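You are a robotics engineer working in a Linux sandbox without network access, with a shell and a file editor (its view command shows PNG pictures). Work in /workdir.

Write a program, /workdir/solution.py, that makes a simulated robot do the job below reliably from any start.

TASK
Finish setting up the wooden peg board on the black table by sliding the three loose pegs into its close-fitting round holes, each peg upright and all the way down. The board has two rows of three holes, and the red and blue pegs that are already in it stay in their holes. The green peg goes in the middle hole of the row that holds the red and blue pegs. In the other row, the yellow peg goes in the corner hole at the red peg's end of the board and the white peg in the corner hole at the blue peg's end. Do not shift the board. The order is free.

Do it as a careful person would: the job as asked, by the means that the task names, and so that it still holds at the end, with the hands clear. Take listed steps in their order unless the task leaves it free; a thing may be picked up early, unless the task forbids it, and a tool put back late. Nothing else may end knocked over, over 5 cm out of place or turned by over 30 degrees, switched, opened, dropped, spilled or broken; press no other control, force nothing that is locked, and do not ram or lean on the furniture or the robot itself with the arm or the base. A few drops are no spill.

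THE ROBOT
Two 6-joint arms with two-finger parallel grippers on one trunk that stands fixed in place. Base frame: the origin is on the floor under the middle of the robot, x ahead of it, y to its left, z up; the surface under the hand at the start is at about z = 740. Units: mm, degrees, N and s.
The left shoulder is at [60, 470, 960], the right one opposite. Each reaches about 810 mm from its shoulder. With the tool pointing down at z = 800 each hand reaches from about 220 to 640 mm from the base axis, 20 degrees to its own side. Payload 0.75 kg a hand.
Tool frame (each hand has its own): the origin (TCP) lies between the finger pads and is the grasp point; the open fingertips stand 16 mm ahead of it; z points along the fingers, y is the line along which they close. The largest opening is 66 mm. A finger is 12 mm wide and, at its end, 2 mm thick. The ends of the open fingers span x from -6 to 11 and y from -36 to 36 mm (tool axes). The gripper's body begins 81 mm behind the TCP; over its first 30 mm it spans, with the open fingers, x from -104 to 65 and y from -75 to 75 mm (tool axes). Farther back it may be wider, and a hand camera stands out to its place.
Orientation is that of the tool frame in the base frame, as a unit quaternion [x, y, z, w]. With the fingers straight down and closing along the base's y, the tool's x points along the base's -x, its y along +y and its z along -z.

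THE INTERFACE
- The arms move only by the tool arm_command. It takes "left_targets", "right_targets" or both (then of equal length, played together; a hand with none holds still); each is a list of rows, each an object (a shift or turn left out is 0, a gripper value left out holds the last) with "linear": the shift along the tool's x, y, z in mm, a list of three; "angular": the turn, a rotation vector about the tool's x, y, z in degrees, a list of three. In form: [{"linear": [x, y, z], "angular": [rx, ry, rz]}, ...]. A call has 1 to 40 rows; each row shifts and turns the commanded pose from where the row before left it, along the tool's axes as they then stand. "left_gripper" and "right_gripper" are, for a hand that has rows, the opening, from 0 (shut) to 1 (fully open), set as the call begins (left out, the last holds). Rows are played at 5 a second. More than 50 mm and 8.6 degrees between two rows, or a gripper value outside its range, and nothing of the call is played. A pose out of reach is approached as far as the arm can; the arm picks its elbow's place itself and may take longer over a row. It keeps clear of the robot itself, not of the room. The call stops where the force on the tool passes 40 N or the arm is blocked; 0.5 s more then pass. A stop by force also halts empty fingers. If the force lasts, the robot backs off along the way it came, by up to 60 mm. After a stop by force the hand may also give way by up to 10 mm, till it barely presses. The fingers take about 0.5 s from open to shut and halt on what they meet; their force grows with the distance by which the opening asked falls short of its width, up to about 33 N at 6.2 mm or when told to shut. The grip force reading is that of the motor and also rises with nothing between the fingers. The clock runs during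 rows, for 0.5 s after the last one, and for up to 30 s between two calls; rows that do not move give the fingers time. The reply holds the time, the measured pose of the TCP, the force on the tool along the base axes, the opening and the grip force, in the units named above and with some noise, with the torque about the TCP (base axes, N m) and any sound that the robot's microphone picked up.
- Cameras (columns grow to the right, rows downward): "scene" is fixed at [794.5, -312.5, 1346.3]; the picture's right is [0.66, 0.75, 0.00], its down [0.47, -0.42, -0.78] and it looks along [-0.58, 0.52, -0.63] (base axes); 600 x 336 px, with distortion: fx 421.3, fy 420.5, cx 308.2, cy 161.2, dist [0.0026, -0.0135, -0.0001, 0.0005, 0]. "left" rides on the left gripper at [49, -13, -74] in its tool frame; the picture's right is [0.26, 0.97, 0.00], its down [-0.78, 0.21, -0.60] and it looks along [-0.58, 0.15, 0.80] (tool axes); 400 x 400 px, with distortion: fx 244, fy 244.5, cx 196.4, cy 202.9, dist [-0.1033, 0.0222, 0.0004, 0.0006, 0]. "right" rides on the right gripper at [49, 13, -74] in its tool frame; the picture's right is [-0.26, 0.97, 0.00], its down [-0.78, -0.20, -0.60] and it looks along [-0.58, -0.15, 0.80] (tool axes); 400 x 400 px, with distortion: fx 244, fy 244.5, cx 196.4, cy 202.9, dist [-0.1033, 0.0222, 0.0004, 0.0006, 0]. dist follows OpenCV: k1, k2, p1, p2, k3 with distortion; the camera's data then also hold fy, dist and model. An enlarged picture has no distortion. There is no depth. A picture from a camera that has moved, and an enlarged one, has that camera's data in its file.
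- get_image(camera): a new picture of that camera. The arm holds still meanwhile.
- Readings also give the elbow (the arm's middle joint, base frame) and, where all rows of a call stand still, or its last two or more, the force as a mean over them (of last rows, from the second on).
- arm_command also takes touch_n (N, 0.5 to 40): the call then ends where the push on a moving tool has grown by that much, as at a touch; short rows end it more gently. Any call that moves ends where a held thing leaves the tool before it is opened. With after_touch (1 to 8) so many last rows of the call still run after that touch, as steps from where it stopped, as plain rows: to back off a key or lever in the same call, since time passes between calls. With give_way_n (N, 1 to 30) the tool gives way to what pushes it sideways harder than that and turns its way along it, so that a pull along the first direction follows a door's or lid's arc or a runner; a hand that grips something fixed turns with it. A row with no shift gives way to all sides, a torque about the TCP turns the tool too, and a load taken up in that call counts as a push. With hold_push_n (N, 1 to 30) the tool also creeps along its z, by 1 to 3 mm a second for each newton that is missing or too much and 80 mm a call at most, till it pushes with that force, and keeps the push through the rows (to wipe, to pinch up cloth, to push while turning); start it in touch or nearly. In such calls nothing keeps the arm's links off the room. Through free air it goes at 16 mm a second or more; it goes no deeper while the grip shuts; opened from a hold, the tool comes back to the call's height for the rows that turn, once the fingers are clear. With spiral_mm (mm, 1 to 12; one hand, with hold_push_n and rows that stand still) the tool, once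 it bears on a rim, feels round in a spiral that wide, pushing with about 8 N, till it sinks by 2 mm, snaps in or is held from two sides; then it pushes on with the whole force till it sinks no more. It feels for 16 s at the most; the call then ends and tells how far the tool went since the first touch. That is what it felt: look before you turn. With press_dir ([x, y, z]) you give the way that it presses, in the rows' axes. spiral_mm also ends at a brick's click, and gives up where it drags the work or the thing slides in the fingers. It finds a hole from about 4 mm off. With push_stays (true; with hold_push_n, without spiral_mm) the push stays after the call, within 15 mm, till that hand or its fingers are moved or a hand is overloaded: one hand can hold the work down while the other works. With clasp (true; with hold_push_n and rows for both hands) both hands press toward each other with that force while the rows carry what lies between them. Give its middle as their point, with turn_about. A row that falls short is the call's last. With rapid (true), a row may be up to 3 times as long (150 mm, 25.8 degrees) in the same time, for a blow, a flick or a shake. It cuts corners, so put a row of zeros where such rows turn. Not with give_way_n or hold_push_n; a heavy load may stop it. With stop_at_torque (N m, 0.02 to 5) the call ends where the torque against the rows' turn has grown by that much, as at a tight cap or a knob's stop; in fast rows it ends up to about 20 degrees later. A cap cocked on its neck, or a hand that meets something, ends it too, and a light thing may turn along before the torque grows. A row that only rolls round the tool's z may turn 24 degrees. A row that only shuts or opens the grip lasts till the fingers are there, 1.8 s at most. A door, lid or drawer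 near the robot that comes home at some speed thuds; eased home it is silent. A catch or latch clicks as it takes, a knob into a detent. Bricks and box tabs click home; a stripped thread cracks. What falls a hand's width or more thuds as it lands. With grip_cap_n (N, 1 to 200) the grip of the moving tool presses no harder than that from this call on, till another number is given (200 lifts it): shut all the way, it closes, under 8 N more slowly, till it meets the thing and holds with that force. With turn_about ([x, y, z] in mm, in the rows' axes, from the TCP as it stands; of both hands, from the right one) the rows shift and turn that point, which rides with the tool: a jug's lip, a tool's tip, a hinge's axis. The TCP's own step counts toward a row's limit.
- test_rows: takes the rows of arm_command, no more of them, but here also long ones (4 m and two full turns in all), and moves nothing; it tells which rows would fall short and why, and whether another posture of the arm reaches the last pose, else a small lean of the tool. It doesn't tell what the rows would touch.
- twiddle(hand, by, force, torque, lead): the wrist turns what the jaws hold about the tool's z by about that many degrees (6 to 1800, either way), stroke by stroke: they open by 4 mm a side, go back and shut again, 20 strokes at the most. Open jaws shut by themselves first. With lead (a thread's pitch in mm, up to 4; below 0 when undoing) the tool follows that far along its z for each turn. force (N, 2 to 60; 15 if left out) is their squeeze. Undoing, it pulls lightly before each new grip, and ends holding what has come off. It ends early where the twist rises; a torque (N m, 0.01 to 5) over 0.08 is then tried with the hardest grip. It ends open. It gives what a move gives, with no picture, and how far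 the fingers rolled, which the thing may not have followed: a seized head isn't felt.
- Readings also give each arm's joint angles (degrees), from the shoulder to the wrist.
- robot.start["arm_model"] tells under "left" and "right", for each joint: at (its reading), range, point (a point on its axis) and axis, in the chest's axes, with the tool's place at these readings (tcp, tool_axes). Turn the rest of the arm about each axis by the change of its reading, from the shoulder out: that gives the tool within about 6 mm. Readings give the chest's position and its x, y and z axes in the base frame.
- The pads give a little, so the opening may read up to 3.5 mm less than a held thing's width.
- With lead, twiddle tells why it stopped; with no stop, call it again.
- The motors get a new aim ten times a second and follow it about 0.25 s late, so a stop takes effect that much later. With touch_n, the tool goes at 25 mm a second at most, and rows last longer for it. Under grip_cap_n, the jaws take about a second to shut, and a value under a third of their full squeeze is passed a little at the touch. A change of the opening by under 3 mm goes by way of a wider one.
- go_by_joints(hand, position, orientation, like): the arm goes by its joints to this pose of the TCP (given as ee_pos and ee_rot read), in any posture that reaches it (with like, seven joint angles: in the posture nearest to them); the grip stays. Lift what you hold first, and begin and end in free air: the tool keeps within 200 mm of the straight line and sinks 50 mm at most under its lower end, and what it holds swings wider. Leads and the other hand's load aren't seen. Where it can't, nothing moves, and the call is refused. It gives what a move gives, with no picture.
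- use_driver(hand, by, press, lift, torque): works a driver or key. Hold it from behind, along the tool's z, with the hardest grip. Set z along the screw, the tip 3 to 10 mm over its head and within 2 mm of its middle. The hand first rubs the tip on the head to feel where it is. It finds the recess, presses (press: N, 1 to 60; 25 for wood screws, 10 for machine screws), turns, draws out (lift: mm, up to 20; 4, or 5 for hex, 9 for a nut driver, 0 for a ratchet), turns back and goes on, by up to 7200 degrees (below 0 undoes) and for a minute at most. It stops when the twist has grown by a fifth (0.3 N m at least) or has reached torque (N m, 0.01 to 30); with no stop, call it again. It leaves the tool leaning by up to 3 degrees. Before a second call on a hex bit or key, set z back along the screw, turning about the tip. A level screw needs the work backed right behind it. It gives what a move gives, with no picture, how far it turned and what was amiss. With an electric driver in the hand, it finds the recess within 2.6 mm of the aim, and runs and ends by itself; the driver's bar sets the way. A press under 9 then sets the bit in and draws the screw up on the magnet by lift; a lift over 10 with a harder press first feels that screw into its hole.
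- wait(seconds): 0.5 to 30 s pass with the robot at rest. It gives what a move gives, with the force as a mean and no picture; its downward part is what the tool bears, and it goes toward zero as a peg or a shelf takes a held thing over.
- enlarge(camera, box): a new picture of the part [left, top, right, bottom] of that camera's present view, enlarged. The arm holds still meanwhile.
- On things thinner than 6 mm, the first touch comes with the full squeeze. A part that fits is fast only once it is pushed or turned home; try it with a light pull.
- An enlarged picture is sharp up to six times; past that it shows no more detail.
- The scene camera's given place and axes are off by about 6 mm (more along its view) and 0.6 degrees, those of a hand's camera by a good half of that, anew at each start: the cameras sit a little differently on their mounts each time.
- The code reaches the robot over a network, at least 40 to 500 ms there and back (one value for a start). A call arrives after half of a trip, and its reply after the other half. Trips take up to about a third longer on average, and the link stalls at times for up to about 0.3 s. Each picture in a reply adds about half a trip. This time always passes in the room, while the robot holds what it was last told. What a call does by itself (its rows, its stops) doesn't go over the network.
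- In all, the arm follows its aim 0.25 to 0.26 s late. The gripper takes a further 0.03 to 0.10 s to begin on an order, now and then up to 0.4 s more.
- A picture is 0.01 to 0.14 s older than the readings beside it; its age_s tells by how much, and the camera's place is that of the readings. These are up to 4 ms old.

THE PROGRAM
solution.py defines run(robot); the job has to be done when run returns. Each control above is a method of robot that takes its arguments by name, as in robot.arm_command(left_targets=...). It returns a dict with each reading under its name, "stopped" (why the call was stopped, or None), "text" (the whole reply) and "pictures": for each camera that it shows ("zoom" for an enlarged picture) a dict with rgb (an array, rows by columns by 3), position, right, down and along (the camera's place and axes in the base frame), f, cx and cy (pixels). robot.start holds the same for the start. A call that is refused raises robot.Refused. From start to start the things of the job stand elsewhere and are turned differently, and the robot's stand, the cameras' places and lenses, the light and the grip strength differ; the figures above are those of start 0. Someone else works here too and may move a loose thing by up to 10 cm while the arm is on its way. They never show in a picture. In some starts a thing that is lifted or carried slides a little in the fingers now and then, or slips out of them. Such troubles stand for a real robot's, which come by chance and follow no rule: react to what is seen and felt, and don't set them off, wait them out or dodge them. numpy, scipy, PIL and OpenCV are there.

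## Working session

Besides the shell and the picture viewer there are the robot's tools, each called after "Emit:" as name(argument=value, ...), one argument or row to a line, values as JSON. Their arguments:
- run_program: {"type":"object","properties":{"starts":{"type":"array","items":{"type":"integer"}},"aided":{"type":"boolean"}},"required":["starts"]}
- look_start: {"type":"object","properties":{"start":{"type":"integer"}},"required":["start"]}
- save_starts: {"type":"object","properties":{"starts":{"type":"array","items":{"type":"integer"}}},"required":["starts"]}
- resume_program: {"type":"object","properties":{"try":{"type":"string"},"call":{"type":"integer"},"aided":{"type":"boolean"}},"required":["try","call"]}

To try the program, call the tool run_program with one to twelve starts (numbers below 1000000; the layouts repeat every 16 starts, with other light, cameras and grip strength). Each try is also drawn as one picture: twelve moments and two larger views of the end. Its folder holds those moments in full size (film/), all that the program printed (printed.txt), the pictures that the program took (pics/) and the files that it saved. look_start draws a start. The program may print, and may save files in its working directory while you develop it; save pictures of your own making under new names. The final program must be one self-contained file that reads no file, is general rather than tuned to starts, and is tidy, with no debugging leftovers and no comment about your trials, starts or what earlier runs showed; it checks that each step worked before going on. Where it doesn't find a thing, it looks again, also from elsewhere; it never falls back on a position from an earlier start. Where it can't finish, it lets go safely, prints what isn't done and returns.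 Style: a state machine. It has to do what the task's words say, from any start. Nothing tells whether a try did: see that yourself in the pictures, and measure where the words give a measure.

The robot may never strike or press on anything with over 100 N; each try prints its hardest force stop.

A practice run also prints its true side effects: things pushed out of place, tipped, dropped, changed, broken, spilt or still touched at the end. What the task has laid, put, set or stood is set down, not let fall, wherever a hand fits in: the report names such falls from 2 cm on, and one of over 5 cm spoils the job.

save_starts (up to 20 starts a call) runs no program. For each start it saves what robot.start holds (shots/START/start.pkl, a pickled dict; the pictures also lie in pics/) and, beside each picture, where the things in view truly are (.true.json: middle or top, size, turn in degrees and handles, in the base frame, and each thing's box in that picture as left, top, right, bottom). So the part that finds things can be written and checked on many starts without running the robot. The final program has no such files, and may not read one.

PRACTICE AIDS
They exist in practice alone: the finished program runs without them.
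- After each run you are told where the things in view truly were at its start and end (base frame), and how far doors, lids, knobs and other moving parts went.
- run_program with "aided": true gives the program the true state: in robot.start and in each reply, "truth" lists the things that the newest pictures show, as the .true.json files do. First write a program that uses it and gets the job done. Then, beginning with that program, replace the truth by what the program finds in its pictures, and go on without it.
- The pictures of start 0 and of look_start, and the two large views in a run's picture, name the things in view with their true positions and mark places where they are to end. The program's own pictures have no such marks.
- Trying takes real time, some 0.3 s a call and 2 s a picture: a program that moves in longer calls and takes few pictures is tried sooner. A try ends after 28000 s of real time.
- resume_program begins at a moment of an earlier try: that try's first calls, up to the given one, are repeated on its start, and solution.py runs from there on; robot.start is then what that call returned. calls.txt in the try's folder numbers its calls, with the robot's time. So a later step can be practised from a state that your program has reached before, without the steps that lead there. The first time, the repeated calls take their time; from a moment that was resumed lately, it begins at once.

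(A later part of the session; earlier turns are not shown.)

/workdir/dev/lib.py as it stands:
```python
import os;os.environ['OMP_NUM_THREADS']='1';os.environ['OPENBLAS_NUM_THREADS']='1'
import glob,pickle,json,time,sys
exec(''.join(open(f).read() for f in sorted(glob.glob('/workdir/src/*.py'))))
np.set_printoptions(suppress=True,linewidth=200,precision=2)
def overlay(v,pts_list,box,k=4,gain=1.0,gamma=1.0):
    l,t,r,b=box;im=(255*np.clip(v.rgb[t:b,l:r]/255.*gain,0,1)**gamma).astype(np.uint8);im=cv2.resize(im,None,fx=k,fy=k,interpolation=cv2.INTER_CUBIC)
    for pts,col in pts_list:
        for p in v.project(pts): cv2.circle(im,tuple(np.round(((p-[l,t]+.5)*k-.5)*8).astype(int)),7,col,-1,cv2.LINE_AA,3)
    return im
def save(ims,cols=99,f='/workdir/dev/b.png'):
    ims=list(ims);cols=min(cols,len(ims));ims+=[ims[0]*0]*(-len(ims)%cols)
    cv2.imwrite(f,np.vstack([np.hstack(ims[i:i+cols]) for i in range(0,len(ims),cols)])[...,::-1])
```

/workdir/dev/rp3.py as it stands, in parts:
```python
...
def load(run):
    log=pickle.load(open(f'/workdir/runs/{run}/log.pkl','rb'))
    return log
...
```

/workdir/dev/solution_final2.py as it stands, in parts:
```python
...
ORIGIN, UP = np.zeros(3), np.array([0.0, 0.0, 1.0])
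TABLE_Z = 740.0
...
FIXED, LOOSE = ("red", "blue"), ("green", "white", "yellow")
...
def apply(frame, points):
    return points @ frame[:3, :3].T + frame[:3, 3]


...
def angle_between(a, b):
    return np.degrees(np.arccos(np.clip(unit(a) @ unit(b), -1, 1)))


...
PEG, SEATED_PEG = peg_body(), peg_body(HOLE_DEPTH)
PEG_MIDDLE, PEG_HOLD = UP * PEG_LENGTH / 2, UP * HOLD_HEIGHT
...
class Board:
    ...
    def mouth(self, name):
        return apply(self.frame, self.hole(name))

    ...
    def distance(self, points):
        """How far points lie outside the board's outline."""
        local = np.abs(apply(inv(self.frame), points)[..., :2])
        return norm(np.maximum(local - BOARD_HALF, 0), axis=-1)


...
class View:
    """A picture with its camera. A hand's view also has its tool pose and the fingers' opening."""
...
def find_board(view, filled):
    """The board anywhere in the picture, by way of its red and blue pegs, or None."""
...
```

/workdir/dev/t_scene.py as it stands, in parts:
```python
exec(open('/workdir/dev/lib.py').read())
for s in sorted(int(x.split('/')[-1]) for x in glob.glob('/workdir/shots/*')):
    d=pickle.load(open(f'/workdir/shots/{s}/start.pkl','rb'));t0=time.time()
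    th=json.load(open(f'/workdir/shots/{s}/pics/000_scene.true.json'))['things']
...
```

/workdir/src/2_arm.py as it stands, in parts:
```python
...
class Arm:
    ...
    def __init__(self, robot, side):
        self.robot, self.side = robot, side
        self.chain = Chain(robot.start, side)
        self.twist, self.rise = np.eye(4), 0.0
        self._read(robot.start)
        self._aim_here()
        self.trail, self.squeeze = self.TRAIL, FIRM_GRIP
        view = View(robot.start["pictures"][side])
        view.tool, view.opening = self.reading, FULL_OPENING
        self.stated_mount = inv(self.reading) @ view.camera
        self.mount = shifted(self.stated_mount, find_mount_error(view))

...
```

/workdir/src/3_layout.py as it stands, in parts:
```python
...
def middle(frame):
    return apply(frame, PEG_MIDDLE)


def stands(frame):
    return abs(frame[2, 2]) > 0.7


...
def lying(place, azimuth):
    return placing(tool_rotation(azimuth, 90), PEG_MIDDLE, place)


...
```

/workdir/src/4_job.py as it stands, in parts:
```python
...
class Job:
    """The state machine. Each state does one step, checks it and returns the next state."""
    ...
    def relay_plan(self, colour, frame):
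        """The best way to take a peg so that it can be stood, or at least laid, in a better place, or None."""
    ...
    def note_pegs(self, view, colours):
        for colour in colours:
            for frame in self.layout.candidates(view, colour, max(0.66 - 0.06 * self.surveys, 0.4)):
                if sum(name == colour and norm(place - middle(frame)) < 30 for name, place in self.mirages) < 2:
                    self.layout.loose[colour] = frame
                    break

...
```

View /workdir/pics/vw.png

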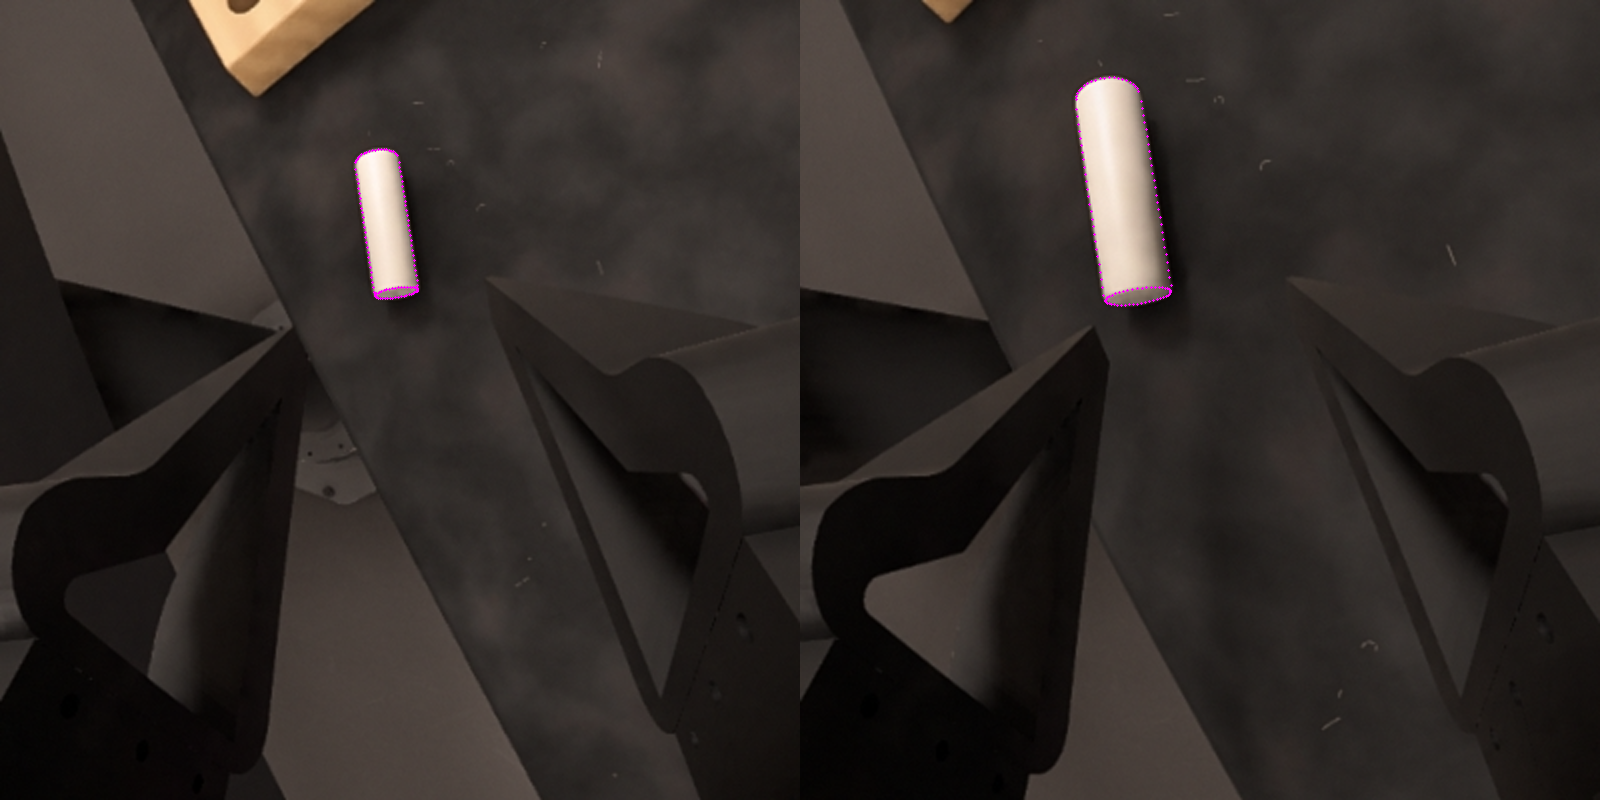

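```bash
cd /workdir && cat > dev/q55.py <<'E'
exec(open('/workdir/dev/lib.py').read())
Z=[];Rl={};J=[]
for d in sorted(glob.glob('/workdir/runs/03[678]_start*/log.pkl'))+['/workdir/runs/042_start30/log.pkl']:
    log=pickle.load(open(d,'rb')); by={}; q=None; prev=None
    for k,e in log:
        if k=='call' and e['name']=='arm_command':
            side='left' if 'left_targets' in e['kw'] else 'right'; q=e['rep'][side+'_joint angles']
            if '042' not in d: Rl.setdefault(e['state'],[]).append(q[4])
        if k=='fit_peg' and e['state']=='approach' and e['res'][1]>by.get(e['view'],(0,))[0]: by[e['view']]=(e['res'][1],e['res'][0],log[e['view']][1]['tool'],q)
    for i,(ag,f,t,q) in by.items():
        back=norm(apply(f,PEG_HOLD)-t[:3,3])
        if stands(f): Z.append((back,f[2,3]-TABLE_Z))
        if prev is not None and 35<back<90 and prev[0]>100: J.append((abs(q[4]),q[5],norm((middle(f)-prev[1])[:2]),middle(f)[2]-(770 if stands(f) else 749.5),stands(f)))
        prev=(back,middle(f))
Z=np.array(Z)
for a,b in((0,30),(30,90),(90,200)): print(a,b,np.percentile(Z[(Z[:,0]>a)&(Z[:,0]<b),1],[0,2,10,50,90,98,100]))
for s in('grasp','align'): print(s,np.percentile(np.abs(Rl[s]),[50,90,99,100]))
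J=np.array(J); print('jump',np.percentile(J[J[:,4]==1,2],[50,90,100])); print(J[np.argsort(-J[:,0])][:16])
E
python3 dev/q55.py
cat > dev/q56.py <<'E'
import sys
lim=sys.argv[1]
exec(open('/workdir/dev/lib.py').read().replace("open(f).read() for","open(f).read().replace('abs(joints[3]) < 120','abs(joints[3]) < '+lim) for"))
class Rb:
    class Refused(Exception): pass
rng=np.random.default_rng(1); C={}
for s in range(16):
    r=Rb(); r.start=pickle.load(open(f'/workdir/shots/{s}/start.pkl','rb')); job=Job(r); Ly=job.layout
    v=View(r.start['pictures']['scene']); Ly.board=find_board(v,FIXED); job.note_pegs(v,LOOSE); home=dict(Ly.loose)
    for c in LOOSE:
        job.spots.append(middle(home[c]))
        for _ in range(3):
            while True:
                p=middle(home[c])+rng.uniform(0,.7)*(Ly.board.mouth(c)-middle(home[c]))+rng.normal(0,25,3); p[2]=749.5
                f=lying(p,rng.uniform(0,360))
                if Ly.board.distance(apply(f,PEG)).min()>0: break
            Ly.loose[c]=f; plan=job.relay_plan(c,f)
            k='none' if not plan else 'raise' if angle_between(plan[2][:3,2],-UP)<70 else 'lay'
            C[k]=C.get(k,0)+1
        del Ly.loose[c]; Ly.seated.append(c)
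print(lim,C)
E
time (python3 dev/q56.py 120 & python3 dev/q56.py 70; wait)
```

```text
0 30 [-2.41 -1.63 -0.4   1.27  2.73  4.87  6.52]
30 90 [-1.61 -0.92  0.34  2.09  4.03  6.17  7.31]
90 200 [-1.4  -0.31  1.08  2.77  4.98  7.47  9.3 ]
grasp [ 2.4   8.44 24.02 24.7 ]
align [ 3.2   8.7  16.98 22.8 ]
jump [1.06 2.07 4.79]
[[ 83.7   28.    18.31 -11.79   0.  ]
 [ 83.4   27.5   17.34 -11.82   0.  ]
 [ 81.6   28.3   17.2  -13.62   0.  ]
 [ 81.2   28.3   17.38 -12.97   0.  ]
 [ 81.1   28.3   17.46 -13.54   0.  ]
 [ 80.8   27.8   16.72 -11.78   0.  ]
 [ 79.9   28.6   17.77 -13.4    0.  ]
 [ 79.9   28.5   17.45 -13.74   0.  ]
 [ 16.5   35.7    4.79  -0.62   1.  ]
 [ 15.2   45.5    2.08   7.3    1.  ]
 [ 13.9   46.5    1.51   5.93   1.  ]
 [ 12.9   44.5    1.96   6.27   1.  ]
 [ 11.4   32.6    4.12  -0.95   1.  ]
 [ 11.3   32.1   13.03  -0.1    0.  ]
 [ 10.8   49.5    3.21   3.72   1.  ]
 [ 10.3   46.4    1.8    3.19   1.  ]]
120 {'raise': 119, 'lay': 16, 'none': 9}
70 {'raise': 116, 'lay': 19, 'none': 9}
real	2m21.587s
user	4m16.404s
sys	0m5.584s
```

```bash
cd /workdir; ls; ls src dev | head -120; cat build.sh; wc -l src/*.py
```

```text
build.sh
dev
pics
runs
shots
solution.py
src
start0
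dev:
a.png
an1.py
an2.py
an3.py
an_d.py
an_e.py
an_j.py
an_t.py
b.png
c.png
col.py
dry.py
ed.py
exp1.py
exp2.py
exp3.py
exp4.py
exp_base.py
extra.py
fing0.py
fing1.py
fing2.py
hands.png
ins.sh
kin.py
lib.py
mont.py
q1.py
q10.py
q11.py
q12.py
q13.py
q14.py
q15.py
q16.py
q17.py
q18.py
q19.py
q2.py
q20.py
q21.py
q22.py
q23.py
q24.py
q3.py
q30.py
q31.py
q32.py
q33.py
q4.py
q40.py
q41.py
q42.py
q43.py
q44.py
q45.py
q46.py
q47.py
q48.py
q49.py
q5.py
q50.py
q51.py
q52.py
q53.py
q54.py
q55.py
q56.py
q6.py
q7.py
q8.py
q9.py
rp0.py
rp1.py
rp2.py
rp3.py
samples.pkl
scenes0.png
scenes1.png
solution_016.py
solution_final1.py
solution_final2.py
src_015
src_037
src_038
src_final1
src_final2
t_board.py
t_lie.py
t_lie2.py
t_lie3.py
t_mask.py
t_plan.py
t_scene.py
t_scene2.py
t_white.py
tail.py
vis0.py
vw.py
x_creep.py
x_drop.py
x_exp.py
x_moved.py

src:
0_head.py
1_vision.py
2_arm.py
3_layout.py
4_job.py
#!/bin/bash
cd /workdir
if [ "$1" = final ]; then cat src/*.py > solution.py; else cat src/*.py dev/tail.py $2 > solution.py; fi
python3 -m py_compile solution.py && wc -l solution.py; rm -rf __pycache__
  177 src/0_head.py
  447 src/1_vision.py
  254 src/2_arm.py
  115 src/3_layout.py
  481 src/4_job.py
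 1474 total
```

```bash
cd /workdir; cat src/0_head.py src/2_arm.py
```

```text
"""Slide the green, yellow and white pegs into their holes in the peg board.

The scene camera gives a rough map. The hand cameras then fit the outlines of peg and board, which
shows where the hand truly is, and the arm closes the rest with small joint steps. Job is the state
machine. Lengths are in mm, angles in degrees, poses are 4 x 4 matrices.
"""
import itertools

import cv2
import numpy as np
from numpy.linalg import inv, norm
from scipy.sparse.csgraph import shortest_path
from scipy.spatial.transform import Rotation

ORIGIN, UP = np.zeros(3), np.array([0.0, 0.0, 1.0])
TABLE_Z = 740.0

# A peg's frame lies in the middle of its foot, z along the peg.
PEG_RADIUS, PEG_LENGTH, PEG_CHAMFER = 9.5, 60.0, 0.7

# The board's frame lies in the middle of its top, x toward the row of the red and blue pegs.
BOARD_HALF, BOARD_HEIGHT, BOARD_BEVEL = np.array([50.0, 75.0]), 26.0, 1.0
HOLE_RADIUS, HOLE_DEPTH, HOLE_PITCH = 10.4, 20.0, 48.0
HOLE_OF = {"red": (1, 1), "green": (1, 0), "blue": (1, -1),
           "yellow": (-1, 1), "spare": (-1, 0), "white": (-1, -1)}
WEDGES = [(tilt, 100 / tilt) for tilt in range(11, 22)]  # tilts and depths at which a peg can stick in a hole
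FIXED, LOOSE = ("red", "blue"), ("green", "white", "yellow")

# A finger in the tool frame, y counted outward from its pad: the corners of the edges that the hand
# camera sees, those edges (from, to, samples), and the corners of its bulk.
FINGER_CORNERS = np.array([[7.8, 0.7, 18.0], [-1.6, -0.1, 15.9], [-20.4, 5.2, -34.3], [13.4, 15.1, -11.6],
                           [1.8, 1.8, -2.1], [-17.9, 7.4, -55.2], [4.8, 2.8, -14.5]])
FINGER_EDGES = ((1, 2, 32), (0, 1, 8), (0, 3, 32), (4, 5, 24), (4, 6, 16))
FINGER_BULK = np.array([[7.8, 0.7, 18.0], [-1.6, -0.1, 15.9], [-30.0, 7.5, -60.0], [20.0, 32.0, -45.0],
                        [24.0, 4.0, -45.0], [-30.0, 38.0, -60.0]])
PINCH = np.array([2.0, 0.0, 8.0])
FULL_OPENING, PICK_OPENING, PLACE_OPENING = 66.0, 42.0, 31.0
FIRM_GRIP, LIGHT_GRIP = 200.0, 4.0

WORK_AREA = np.array([[190.0, -520.0], [720.0, 520.0]])
SHELF_EDGE = np.array([195.0, 835.0])
HOLD_HEIGHT, ROUTE_GAP, LEAST_SPARE_REACH = 41.0, 40.0, 16.0
HOVER_GAP, CROSSING_GAP, ENTRY_DEPTH, HOME_DEPTH = 7.5, 0.8, 7.0, 14.0
BOARD_Z = TABLE_Z + BOARD_HEIGHT
CARRY_Z, TURNING_Z, FREE_Z = BOARD_Z + 18.0, 870.0, 880.0
MOST_STATES, MOST_MISHAPS, MOST_SURVEYS, MOST_APPROACHES = 220, 15, 9, 9

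# Angles between the fingers and a held peg: to put it into its hole, to stand it on the table from where it
# stood or from where it lay, and to lay it elsewhere.
LEANS, SHIFTING_LEANS = (10, 15, 20, 25, 30, 35), (15, 30, 45)
RAISING_LEANS, LAYING_LEANS = (55, 65), (80, 105, 125)


# ---------------------------------------------------------------- geometry

def unit(v):
    return v / norm(v, axis=-1, keepdims=True)


def pose(rotation=None, position=(0, 0, 0)):
    result = np.eye(4)
    if rotation is not None:
        result[:3, :3] = rotation
    result[:3, 3] = position
    return result


def shifted(frame, by):
    return pose(position=by) @ frame


def apply(frame, points):
    return points @ frame[:3, :3].T + frame[:3, 3]


def turn(vector):
    return cv2.Rodrigues(np.radians(np.array(vector, float)))[0]


def turn_vector(rotation):
    return Rotation.from_matrix(rotation).as_rotvec(degrees=True)


def squared_up(columns):
    """The rotation whose axes are nearest to these."""
    return Rotation.from_matrix(np.column_stack(columns)).as_matrix()


def difference(goal, frame, point=ORIGIN):
    """The shift of a frame's point and the turn that bring it to the goal, in base axes."""
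    return np.append(apply(goal, point) - apply(frame, point), turn_vector(goal[:3, :3] @ frame[:3, :3].T))


def turn_onto(a, b):
    """The smallest rotation that takes direction a to direction b."""
    return Rotation.align_vectors([b], [a])[0].as_matrix()


def angle_between(a, b):
    return np.degrees(np.arccos(np.clip(unit(a) @ unit(b), -1, 1)))


def wrapped(degrees):
    return (degrees + 180) % 360 - 180


def heading(degrees):
    return np.array([np.cos(np.radians(degrees)), np.sin(np.radians(degrees)), 0.0])


def bearing(vector):
    return np.degrees(np.arctan2(vector[1], vector[0]))


def ring(radius, count, z=0.0):
    return np.array([radius * heading(a) + z * UP for a in np.arange(count) * 360 / count])


def grid(*axes):
    return np.stack(np.meshgrid(*axes, indexing="ij"), -1).reshape(-1, len(axes))


def span(reach, step):
    return np.arange(-reach, reach + step / 2, step)


def tool_rotation(azimuth, lean):
    """Fingers down and leaning toward the azimuth, closing across it, the hand camera behind them."""
    z = np.sin(np.radians(lean)) * heading(azimuth) - np.cos(np.radians(lean)) * UP
    y = heading(azimuth + 90)
    return np.column_stack([np.cross(y, z), y, z])


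def placing(rotation, point, at):
    """The pose of that rotation which brings one of its points to a place."""
    return pose(rotation, at - rotation @ point)


def peg_body(start=0.0):
    slim = PEG_RADIUS - PEG_CHAMFER
    return np.vstack([ring(slim, 48, start), ring(PEG_RADIUS, 48, start + PEG_CHAMFER),
                      ring(PEG_RADIUS, 48, PEG_LENGTH - PEG_CHAMFER), ring(slim, 48, PEG_LENGTH)])


PEG, SEATED_PEG = peg_body(), peg_body(HOLE_DEPTH)
PEG_MIDDLE, PEG_HOLD = UP * PEG_LENGTH / 2, UP * HOLD_HEIGHT
BOARD = np.vstack([grid([-1, 1], [-1, 1], [-1, 1]) * ([*BOARD_HALF, BOARD_HEIGHT / 2] - BOARD_BEVEL * (1 - face))
                   for face in np.eye(3)]) - BOARD_HEIGHT / 2 * UP
FINGER_POINTS = np.vstack([np.linspace(a, b, 8) for a, b in itertools.combinations(FINGER_BULK, 2)])
PALM_POINTS = grid(np.linspace(-104, 65, 13), np.linspace(-75, 75, 11), [-81, -111])


class Board:
    """The board's pose, and the side (+1 or -1 along its y) on which the red peg stands."""

    def __init__(self, frame, red_side):
        self.frame, self.red_side = frame, red_side

    def moved(self, frame):
        return Board(frame, self.red_side)

    def hole(self, name):
        """The middle of a hole's rim, in the board's frame."""
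        row, column = HOLE_OF[name]
        return HOLE_PITCH * np.array([row / 2, column * self.red_side, 0.0])

    def mouth(self, name):
        return apply(self.frame, self.hole(name))

    def seat(self, name):
        """The pose of a peg that is all the way down in that hole."""
        return self.frame @ pose(position=self.hole(name) - HOLE_DEPTH * UP)

    def distance(self, points):
        """How far points lie outside the board's outline."""
        local = np.abs(apply(inv(self.frame), points)[..., :2])
        return norm(np.maximum(local - BOARD_HALF, 0), axis=-1)


# ---------------------------------------------------------------- arm

class Interrupted(Exception):
    """A move was refused or stopped."""


class Chain:
    """One arm's kinematics: waist, shoulder, elbow, forearm roll, wrist pitch and wrist roll."""

    JOINTS = [0, 1, 3, 4, 5, 6]
    WEIGHTS = np.array([1.0, 1.0, 1.0, 0.5, 0.5, 0.5])

    def __init__(self, start, side):
        model = start["arm_model"][side]
        chest = pose(squared_up(start["chest axes"]), start["chest position"])
        self.rest = np.array(model["at"])[self.JOINTS]
        self.limits = np.array(model["range"])[self.JOINTS]
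        self.points = apply(chest, np.array(model["point"])[self.JOINTS])
        self.axes = unit(np.array(model["axis"])[self.JOINTS] @ chest[:3, :3].T)
        self.tool = chest @ pose(squared_up(model["tool_axes"]), model["tcp"])
        self.shoulder, elbow, self.wrist = self.points[[1, 2, 4]]
        self.length = norm(elbow - self.shoulder) + norm(self.wrist - elbow)
        self.wrist_in_tool = apply(inv(self.tool), self.wrist)

    def forward(self, joints, point=ORIGIN):
        """The tool's pose, and how one of its points shifts and it turns for a degree of each joint."""
        frame, axes, pivots = np.eye(4), np.zeros((6, 3)), np.zeros((6, 3))
        for i, change in enumerate(joints - self.rest):
            axes[i], pivots[i] = frame[:3, :3] @ self.axes[i], apply(frame, self.points[i])
            frame = frame @ placing(turn(change * self.axes[i]), self.points[i], self.points[i])
        tool = frame @ self.tool
        return tool, np.hstack([np.radians(np.cross(axes, apply(tool, point) - pivots)), axes]).T

    def solve(self, tool, joints, point=None, free=1):
        """The joint angles for a pose, sought from `joints` on. Where only some joints are free, the
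        place of the point counts for more than the turn."""
        point = self.wrist_in_tool if point is None else point
        for _ in range(30):
            here, slopes = self.forward(joints, point)
            slopes, error = self.WEIGHTS[:, None] * slopes * free, self.WEIGHTS * difference(tool, here, point)
            step = np.linalg.solve(slopes.T @ slopes + 1e-3 * np.eye(6), slopes.T @ error)
            joints = joints + step * 25 / max(np.abs(step).max(), 25)
            if norm(step) < 0.003:
                break
        return joints

    def spare_reach(self, tool):
        return self.length - norm(apply(tool, self.wrist_in_tool) - self.shoulder)

    def posture(self, tool):
        """Joint angles for a pose, with the wrist well bent and no joint near its limit, or None."""
        if self.spare_reach(tool) < 2:
            return None
        swing = bearing(apply(tool, self.wrist_in_tool) - self.shoulder) - bearing(self.wrist - self.shoulder)
        waist = self.rest[0] + wrapped(swing)
        joints = self.solve(tool, np.array([waist, 35, 50, 0, 80, wrapped(waist - bearing(tool[:3, 1]) + 90)]))
        joints[[3, 5]] = wrapped(joints[[3, 5]])
        inside = np.all((joints > self.limits[:, 0] + 4) & (joints < self.limits[:, 1] - 4))
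        reached = norm(difference(tool, self.forward(joints)[0])) < 0.5
        return joints if inside and reached and joints[4] > 20 and abs(joints[3]) < 120 else None


class Arm:
    """An arm whose soft joints stick and trail their aim, and whose hand truly points a few degrees off
    its reading. Poses given to it and taken from it are the corrected ones."""

    TRAIL = np.array([0.2, 1.25, 0.35, 0.15, 0.2, 0.3])
    SAG_PER_MM, MOST_BIAS = 0.003, 1.5
    LEAST_STEP = np.array([0.12, 0.35, 0.4, 0.0, 0.0, 0.5])
    SHOULDER, WRIST = np.arange(6) == 1, np.isin(np.arange(6), (3, 4))
    SHAKE = np.outer([1.5, -1.3, 1.1, -0.9, 0.75, -0.6, 0.5, -0.4, 0.3, -0.2, 0], [0, 0, 0, 0.7, 1, 0])

    def __init__(self, robot, side):
        self.robot, self.side = robot, side
        self.chain = Chain(robot.start, side)
        self.twist, self.rise = np.eye(4), 0.0
        self._read(robot.start)
        self._aim_here()
        self.trail, self.squeeze = self.TRAIL, FIRM_GRIP
        view = View(robot.start["pictures"][side])
        view.tool, view.opening = self.reading, FULL_OPENING
        self.stated_mount = inv(self.reading) @ view.camera
        self.mount = shifted(self.stated_mount, find_mount_error(view))

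    def _read(self, reply):
        rotation = Rotation.from_quat(reply[f"{self.side}_ee_rot"]).as_matrix()
        self.reading = pose(rotation, reply[f"{self.side}_ee_pos"])
        self.joints = np.array(reply[f"{self.side}_joint angles"])[Chain.JOINTS]
        self.opening = reply[f"{self.side}_grip_width"]

    def _aim_here(self):
        self.aim, self.bias, self.command = self.joints, np.zeros(6), self.chain.forward(self.joints)[0]

    def _call(self, control, **arguments):
        try:
            reply = control(**arguments)
        except self.robot.Refused as refusal:
            raise Interrupted(str(refusal)) from refusal
        self._read(reply)
        if reply["stopped"]:
            self._aim_here()
            raise Interrupted(reply["stopped"])

    def anchor(self):
        """Rows only add to the commanded pose, so name that pose outright once."""
        self._call(self.robot.go_by_joints, hand=self.side, position=self.command[:3, 3].tolist(),
                   orientation=Rotation.from_matrix(self.command[:3, :3]).as_quat().tolist(),
                   like=np.insert(self.aim, 2, 0.0).tolist())

    def corrected(self, reading):
        return shifted(reading @ self.twist, self.rise * UP)

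    def as_read(self, tool):
        return shifted(tool, -self.rise * UP) @ inv(self.twist)

    @property
    def tool(self):
        return self.corrected(self.reading)

    def spare_reach(self, tool):
        return self.chain.spare_reach(self.as_read(tool))

    def within_reach(self, tool):
        """That pose, drawn toward the shoulder if it is too far out."""
        inward = unit(self.chain.shoulder - apply(tool, self.chain.wrist_in_tool))
        return shifted(tool, max(LEAST_SPARE_REACH - self.spare_reach(tool), 0) * inward)

    def reaches(self, tool):
        return self.chain.posture(self.as_read(tool)) is not None

    def look(self):
        view = View(self.robot.get_image(camera=self.side)["pictures"][self.side])
        view.tool, view.opening = self.corrected(view.camera @ inv(self.stated_mount)), self.opening
        view.camera = view.tool @ self.mount
        return view

    def level(self, view, frame, z):
        """Learn the hand's error from a frame in the view that truly is upright and at height z.
        Corrects the view, and returns the corrected frame."""
        reading, seen = self.as_read(view.tool), inv(view.tool) @ frame
        rotation = turn_onto(frame[:3, 2], UP) @ view.tool[:3, :3]
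        self.twist = pose(squared_up((reading[:3, :3].T @ rotation).T))
        self.rise += z - (self.corrected(reading) @ seen)[2, 3]
        view.tool = self.corrected(reading)
        view.camera = view.tool @ self.mount
        frame = view.tool @ seen
        return pose(turn(bearing(frame[:3, 0]) * UP), frame[:3, 3])

    def _play(self, aims, **options):
        """Lead the aim through these joint angles."""
        path = [self.aim]
        for aim in aims:
            change = difference(self.chain.forward(aim)[0], self.chain.forward(path[-1])[0])
            count = int(max(norm(change[:3]) / 42, norm(change[3:]) / 7.2)) + 1
            path += list(np.linspace(path[-1], aim, count + 1)[1:])
        tools = [self.chain.forward(aim)[0] for aim in path]
        if self.chain.spare_reach(tools[-1]) < min(3, self.chain.spare_reach(tools[0]) - 0.1):
            raise Interrupted("the goal is out of reach")
        for first in range(1, len(path), 40):
            command, rows = self.command, []
            for tool in tools[first:first + 40]:
                step = inv(command) @ tool
                shift = step[:3, 3].round(1)  # as the robot does; the next row makes up for it
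                rows.append({"linear": shift.tolist(), "angular": turn_vector(step[:3, :3]).tolist()})
                command = pose(tool[:3, :3], apply(command, shift))
            self._call(self.robot.arm_command, **{f"{self.side}_targets": rows}, grip_cap_n=self.squeeze, **options)
            self.aim, self.command = path[first + len(rows) - 1], command

    def _sag(self, joints):
        """How far the shoulder gives way under the arm's weight."""
        wrist = apply(self.chain.forward(joints)[0], self.chain.wrist_in_tool)
        return self.SAG_PER_MM * norm((wrist - self.chain.shoulder)[:2]) * self.SHOULDER

    def _follow(self, path, free):
        """Take the free joints along a path, each aimed ahead by its trail while it moves, and leave them at
        ease. What they miss at the end teaches the bias and the trail."""
        ways = np.clip(np.diff([self.joints, *path], axis=0) / 0.03, -1, 1)
        trails = self.trail * ways
        last = path[-1] + trails[-1]
        aims = [self.joints + 0.7 * trails[0], *(path + trails), last, last, path[-1]]
        self._play(np.where(free, [aim - self._sag(aim) + self.bias for aim in aims], self.aim))
        miss = np.clip(path[-1] - self.joints, -1, 1) * free
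        self._learn(0.45 * miss)
        self.trail = np.clip(self.trail + 0.2 * miss * ways[-1], 0.5 * self.TRAIL, 1.4 * self.TRAIL)

    def _learn(self, change):
        """The bias is kept small, so that a hand which meets something does not press ever harder."""
        self.bias = np.clip(self.bias + change, -self.MOST_BIAS, self.MOST_BIAS)

    def _modelled(self, goal):
        """The present pose and a goal, both as the kinematic model has them."""
        here = self.chain.forward(self.joints)[0]
        return here, here @ inv(self.reading) @ self.as_read(goal)

    def set_opening(self, width):
        self._play([self.aim] * 4, **{f"{self.side}_gripper": min(width / FULL_OPENING, 1.0)})

    def travel(self, goal, point=ORIGIN, stride=25.0):
        """Bring a point of the tool straight to its place in the goal, at about `stride` mm a row."""
        here, goal = self._modelled(goal)
        if self.chain.spare_reach(goal) < 6:
            raise Interrupted("the goal is out of reach")
        last = self.chain.posture(goal)
        last = self.chain.solve(goal, self.joints) if last is None else last
        start, end = apply(here, point), apply(goal, point)
        swing = max(norm(difference(goal, here)[3:]), np.abs(last - self.joints).max())
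        count = int(max(norm(end - start) / stride, swing / 4.5)) + 1
        shares = np.sin(np.arange(1, count + 1) / count * np.pi / 2) ** 2
        betweens = self.joints + np.outer(shares, last - self.joints)
        poses = [placing(self.chain.forward(between)[0][:3, :3], point, start + share * (end - start))
                 for share, between in zip(shares, betweens)]
        path = np.array([self.chain.solve(tool, between) for tool, between in zip(poses, betweens)])
        free = np.abs(path - self.joints).max(0) >= self.LEAST_STEP
        self._follow(np.array([self.chain.solve(tool, np.where(free, joints, self.joints), point, free)
                               for tool, joints in zip(poses, path)]), free)

    def arc(self, point):
        """How far a point goes sideways while the shoulder alone raises it by 1 mm."""
        slope = self.chain.forward(self.joints, point)[1][:3, 1]
        return slope[:2] / slope[2]

    def trim(self, shift, point, slant):
        """Shift a point sideways by the wrist alone, which a fading shake keeps from sticking."""
        slopes = self.chain.forward(self.joints, point)[1] * self.WRIST
        step = np.linalg.lstsq(slopes[:2] - np.outer(slant, slopes[2]), shift, rcond=0.05)[0]
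        wanted = self.joints + np.clip(step, -3, 3)
        self._play(np.where(self.WRIST, wanted + self.bias, self.aim) + self.SHAKE)
        self._learn(0.65 * self.WRIST * np.clip(wanted - self.joints, -1, 1))

    def settle(self, goal, point, across, height, slant=(0, 0)):
        """Correct the pose till the point is that near to the line through its place, upright or slanted."""
        for _ in range(8):
            error = difference(goal, self.tool, point)
            sideways = error[:2] - error[2] * np.array(slant)
            if norm(sideways) > 6 or abs(error[2]) > height or norm(error[3:] * [1, 1, 0.5]) > 2:
                self.travel(goal, point, stride=8)
            elif norm(sideways) > across:
                self.trim(sideways, point, slant)
            else:
                break

    def slide(self, shift, point, free=SHOULDER | WRIST):
        """Move a point nearly straight up or down at a steady pace, with few joints. Returns how far it went."""
        here, before = self.chain.forward(self.joints)[0], apply(self.tool, point)
        steps = np.linspace(ORIGIN, shift, int(norm(shift) / 5.5) + 2)[1:]
        path = np.array([self.chain.solve(shifted(here, step), self.joints, point, free) for step in steps])
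        self._follow(path, free)
        return norm(apply(self.tool, point) - before)

    def dip(self, drop, point):
        """Lower a point by the shoulder alone: however that joint lags, the point stays on its arc."""
        return self.slide(-drop * np.append(self.arc(point), 1), point, self.SHOULDER)
```

```bash
cd /workdir; cat src/3_layout.py
```

```text
# ---------------------------------------------------------------- what stands where, and how to get at it

def middle(frame):
    return apply(frame, PEG_MIDDLE)


def stands(frame):
    return abs(frame[2, 2]) > 0.7


def resting(frame):
    """A measured peg, set exactly upright or exactly level."""
    if stands(frame):
        return placing(np.eye(3), PEG_MIDDLE, middle(frame))
    return lying(middle(frame), bearing(frame[:3, 2]))


def grip_at(lean):
    """A peg's pose in the tool frame, when it is held near its top by a tool of that lean. A lying peg is
    held nearer to the fingertips, to keep them off the table."""
    pinch = PINCH + 2.5 * UP * (lean >= RAISING_LEANS[0])
    return inv(placing(tool_rotation(0, lean), pinch, PEG_HOLD))


def lying(place, azimuth):
    return placing(tool_rotation(azimuth, 90), PEG_MIDDLE, place)


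def other_way_up(frame):
    return frame @ pose(turn([0, 180, 0]), PEG_LENGTH * UP)


class Layout:
    """The board, the pegs in it, and the loose pegs as last seen."""

    def __init__(self):
        self.board, self.seated, self.loose = None, list(FIXED), {}

    def missing(self):
        return [colour for colour in LOOSE if colour not in self.seated]

    def pegs(self, but=None):
        return ([self.board.seat(name) for name in self.seated]
                + [frame for colour, frame in self.loose.items() if colour != but])

    def level_at(self, point):
        on_board = self.board is not None and self.board.distance(point) == 0
        return BOARD_Z if on_board else TABLE_Z

    def in_order(self, colour):
        """Whether a loose peg stands on the table."""
        return stands(self.loose[colour]) and self.level_at(middle(self.loose[colour])) == TABLE_Z

    def sunk(self, frame):
        """How deep a peg's foot is in the board."""
        depth = BOARD_Z - frame[2, 3]
        return depth if depth > 3 and stands(frame) and self.level_at(frame[:3, 3]) == BOARD_Z else 0.0

    def has_room(self, place, colour):
        """Whether no other peg is in the way of one that is to stand at a place."""
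        axes = np.vstack([apply(frame, np.outer(np.linspace(5, 55, 6), UP)) for frame in self.pegs(but=colour)])
        return norm((axes - place)[:, :2], axis=1).min() > 2 * PEG_RADIUS + 3

    def candidates(self, view, colour, least=0.4):
        """Poses in which the view may show that peg, on the table or on the board, the best first."""
        found = [(match + 0.2 * stands(frame), frame)
                 for level in (TABLE_Z, BOARD_Z) for match, frame in find_pegs(view, colour, level)
                 if match > least and self.level_at(middle(frame)) == level
                 and np.all((WORK_AREA[0] < middle(frame)[:2]) & (middle(frame)[:2] < WORK_AREA[1]))]
        return [frame for _, frame in sorted(found, key=lambda fit: -fit[0])]

    def clearance(self, tool, opening, colour):
        """The gap between a hand and everything but that peg."""
        finger = FINGER_POINTS + [0, opening / 2, 0]
        points = np.vstack([apply(tool, finger), apply(tool, finger * [1, -1, 1]), apply(tool, PALM_POINTS) - 8 * UP])
        if points[:, 2].min() < TABLE_Z - 4:
            return 0.0
        gaps = [norm(np.maximum(points[:, [0, 2]] - SHELF_EDGE, 0), axis=1),
                self.board.distance(points[points[:, 2] < BOARD_Z - 4])]
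        for frame in self.pegs(but=colour):
            local = apply(inv(frame), points) - PEG_MIDDLE
            outside = np.column_stack([norm(local[:, :2], axis=1), np.abs(local[:, 2])]) - [PEG_RADIUS, PEG_LENGTH / 2]
            gaps.append(norm(np.maximum(outside, 0), axis=1))
        return np.concatenate(gaps).min()

    def best_tool(self, arm, colour, frame, grip, opening):
        """The cost and the pose of the best way to hold a peg at `frame` with that grip."""
        options = []
        for spin in range(0, 360, 10 if stands(frame) else 180):
            tool = frame @ pose(turn(spin * UP)) @ inv(grip)
            spare = arm.spare_reach(tool)
            if spare > LEAST_SPARE_REACH and tool[2, 2] < 0:
                gap = self.clearance(tool, opening, colour)
                askew = abs(wrapped(bearing(tool[:3, 1]) - 90 - bearing(tool[:3, 3] - arm.chain.shoulder)))
                if gap > 1.5:
                    options.append((0.15 * max(0, 70 - spare) + max(0, 11 - gap) + 0.06 * askew, tool))
        options.sort(key=lambda option: option[0])
        return next((option for option in options if arm.reaches(option[1])), (np.inf, None))

    def route(self, start, goal, colour):
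        """A way for a hanging peg, round the other pegs: its corners, from start to goal."""
        posts = np.array([middle(frame) for frame in self.pegs(but=colour)]) * [1, 1, 0] + goal[2] * UP
        nodes = np.vstack([start, goal, *(post + ring(1.15 * ROUTE_GAP, 10) for post in posts)])
        share = np.linspace(0, 1, 24)[:, None]
        lines = nodes[:, None, None] + share * (nodes[None, :, None] - nodes[:, None, None])
        gaps = np.min([norm(lines - post, axis=-1) for post in posts], axis=0)
        crowding = (np.maximum(ROUTE_GAP - gaps, 0) ** 2).mean(-1)
        costs = norm(nodes[:, None] - nodes, axis=-1) * (1 + crowding / 10) + 8
        towards = shortest_path(costs, indices=1, return_predecessors=True)[1]
        way = [0]
        while way[-1] != 1:
            way.append(towards[way[-1]])
        return nodes[way]
```

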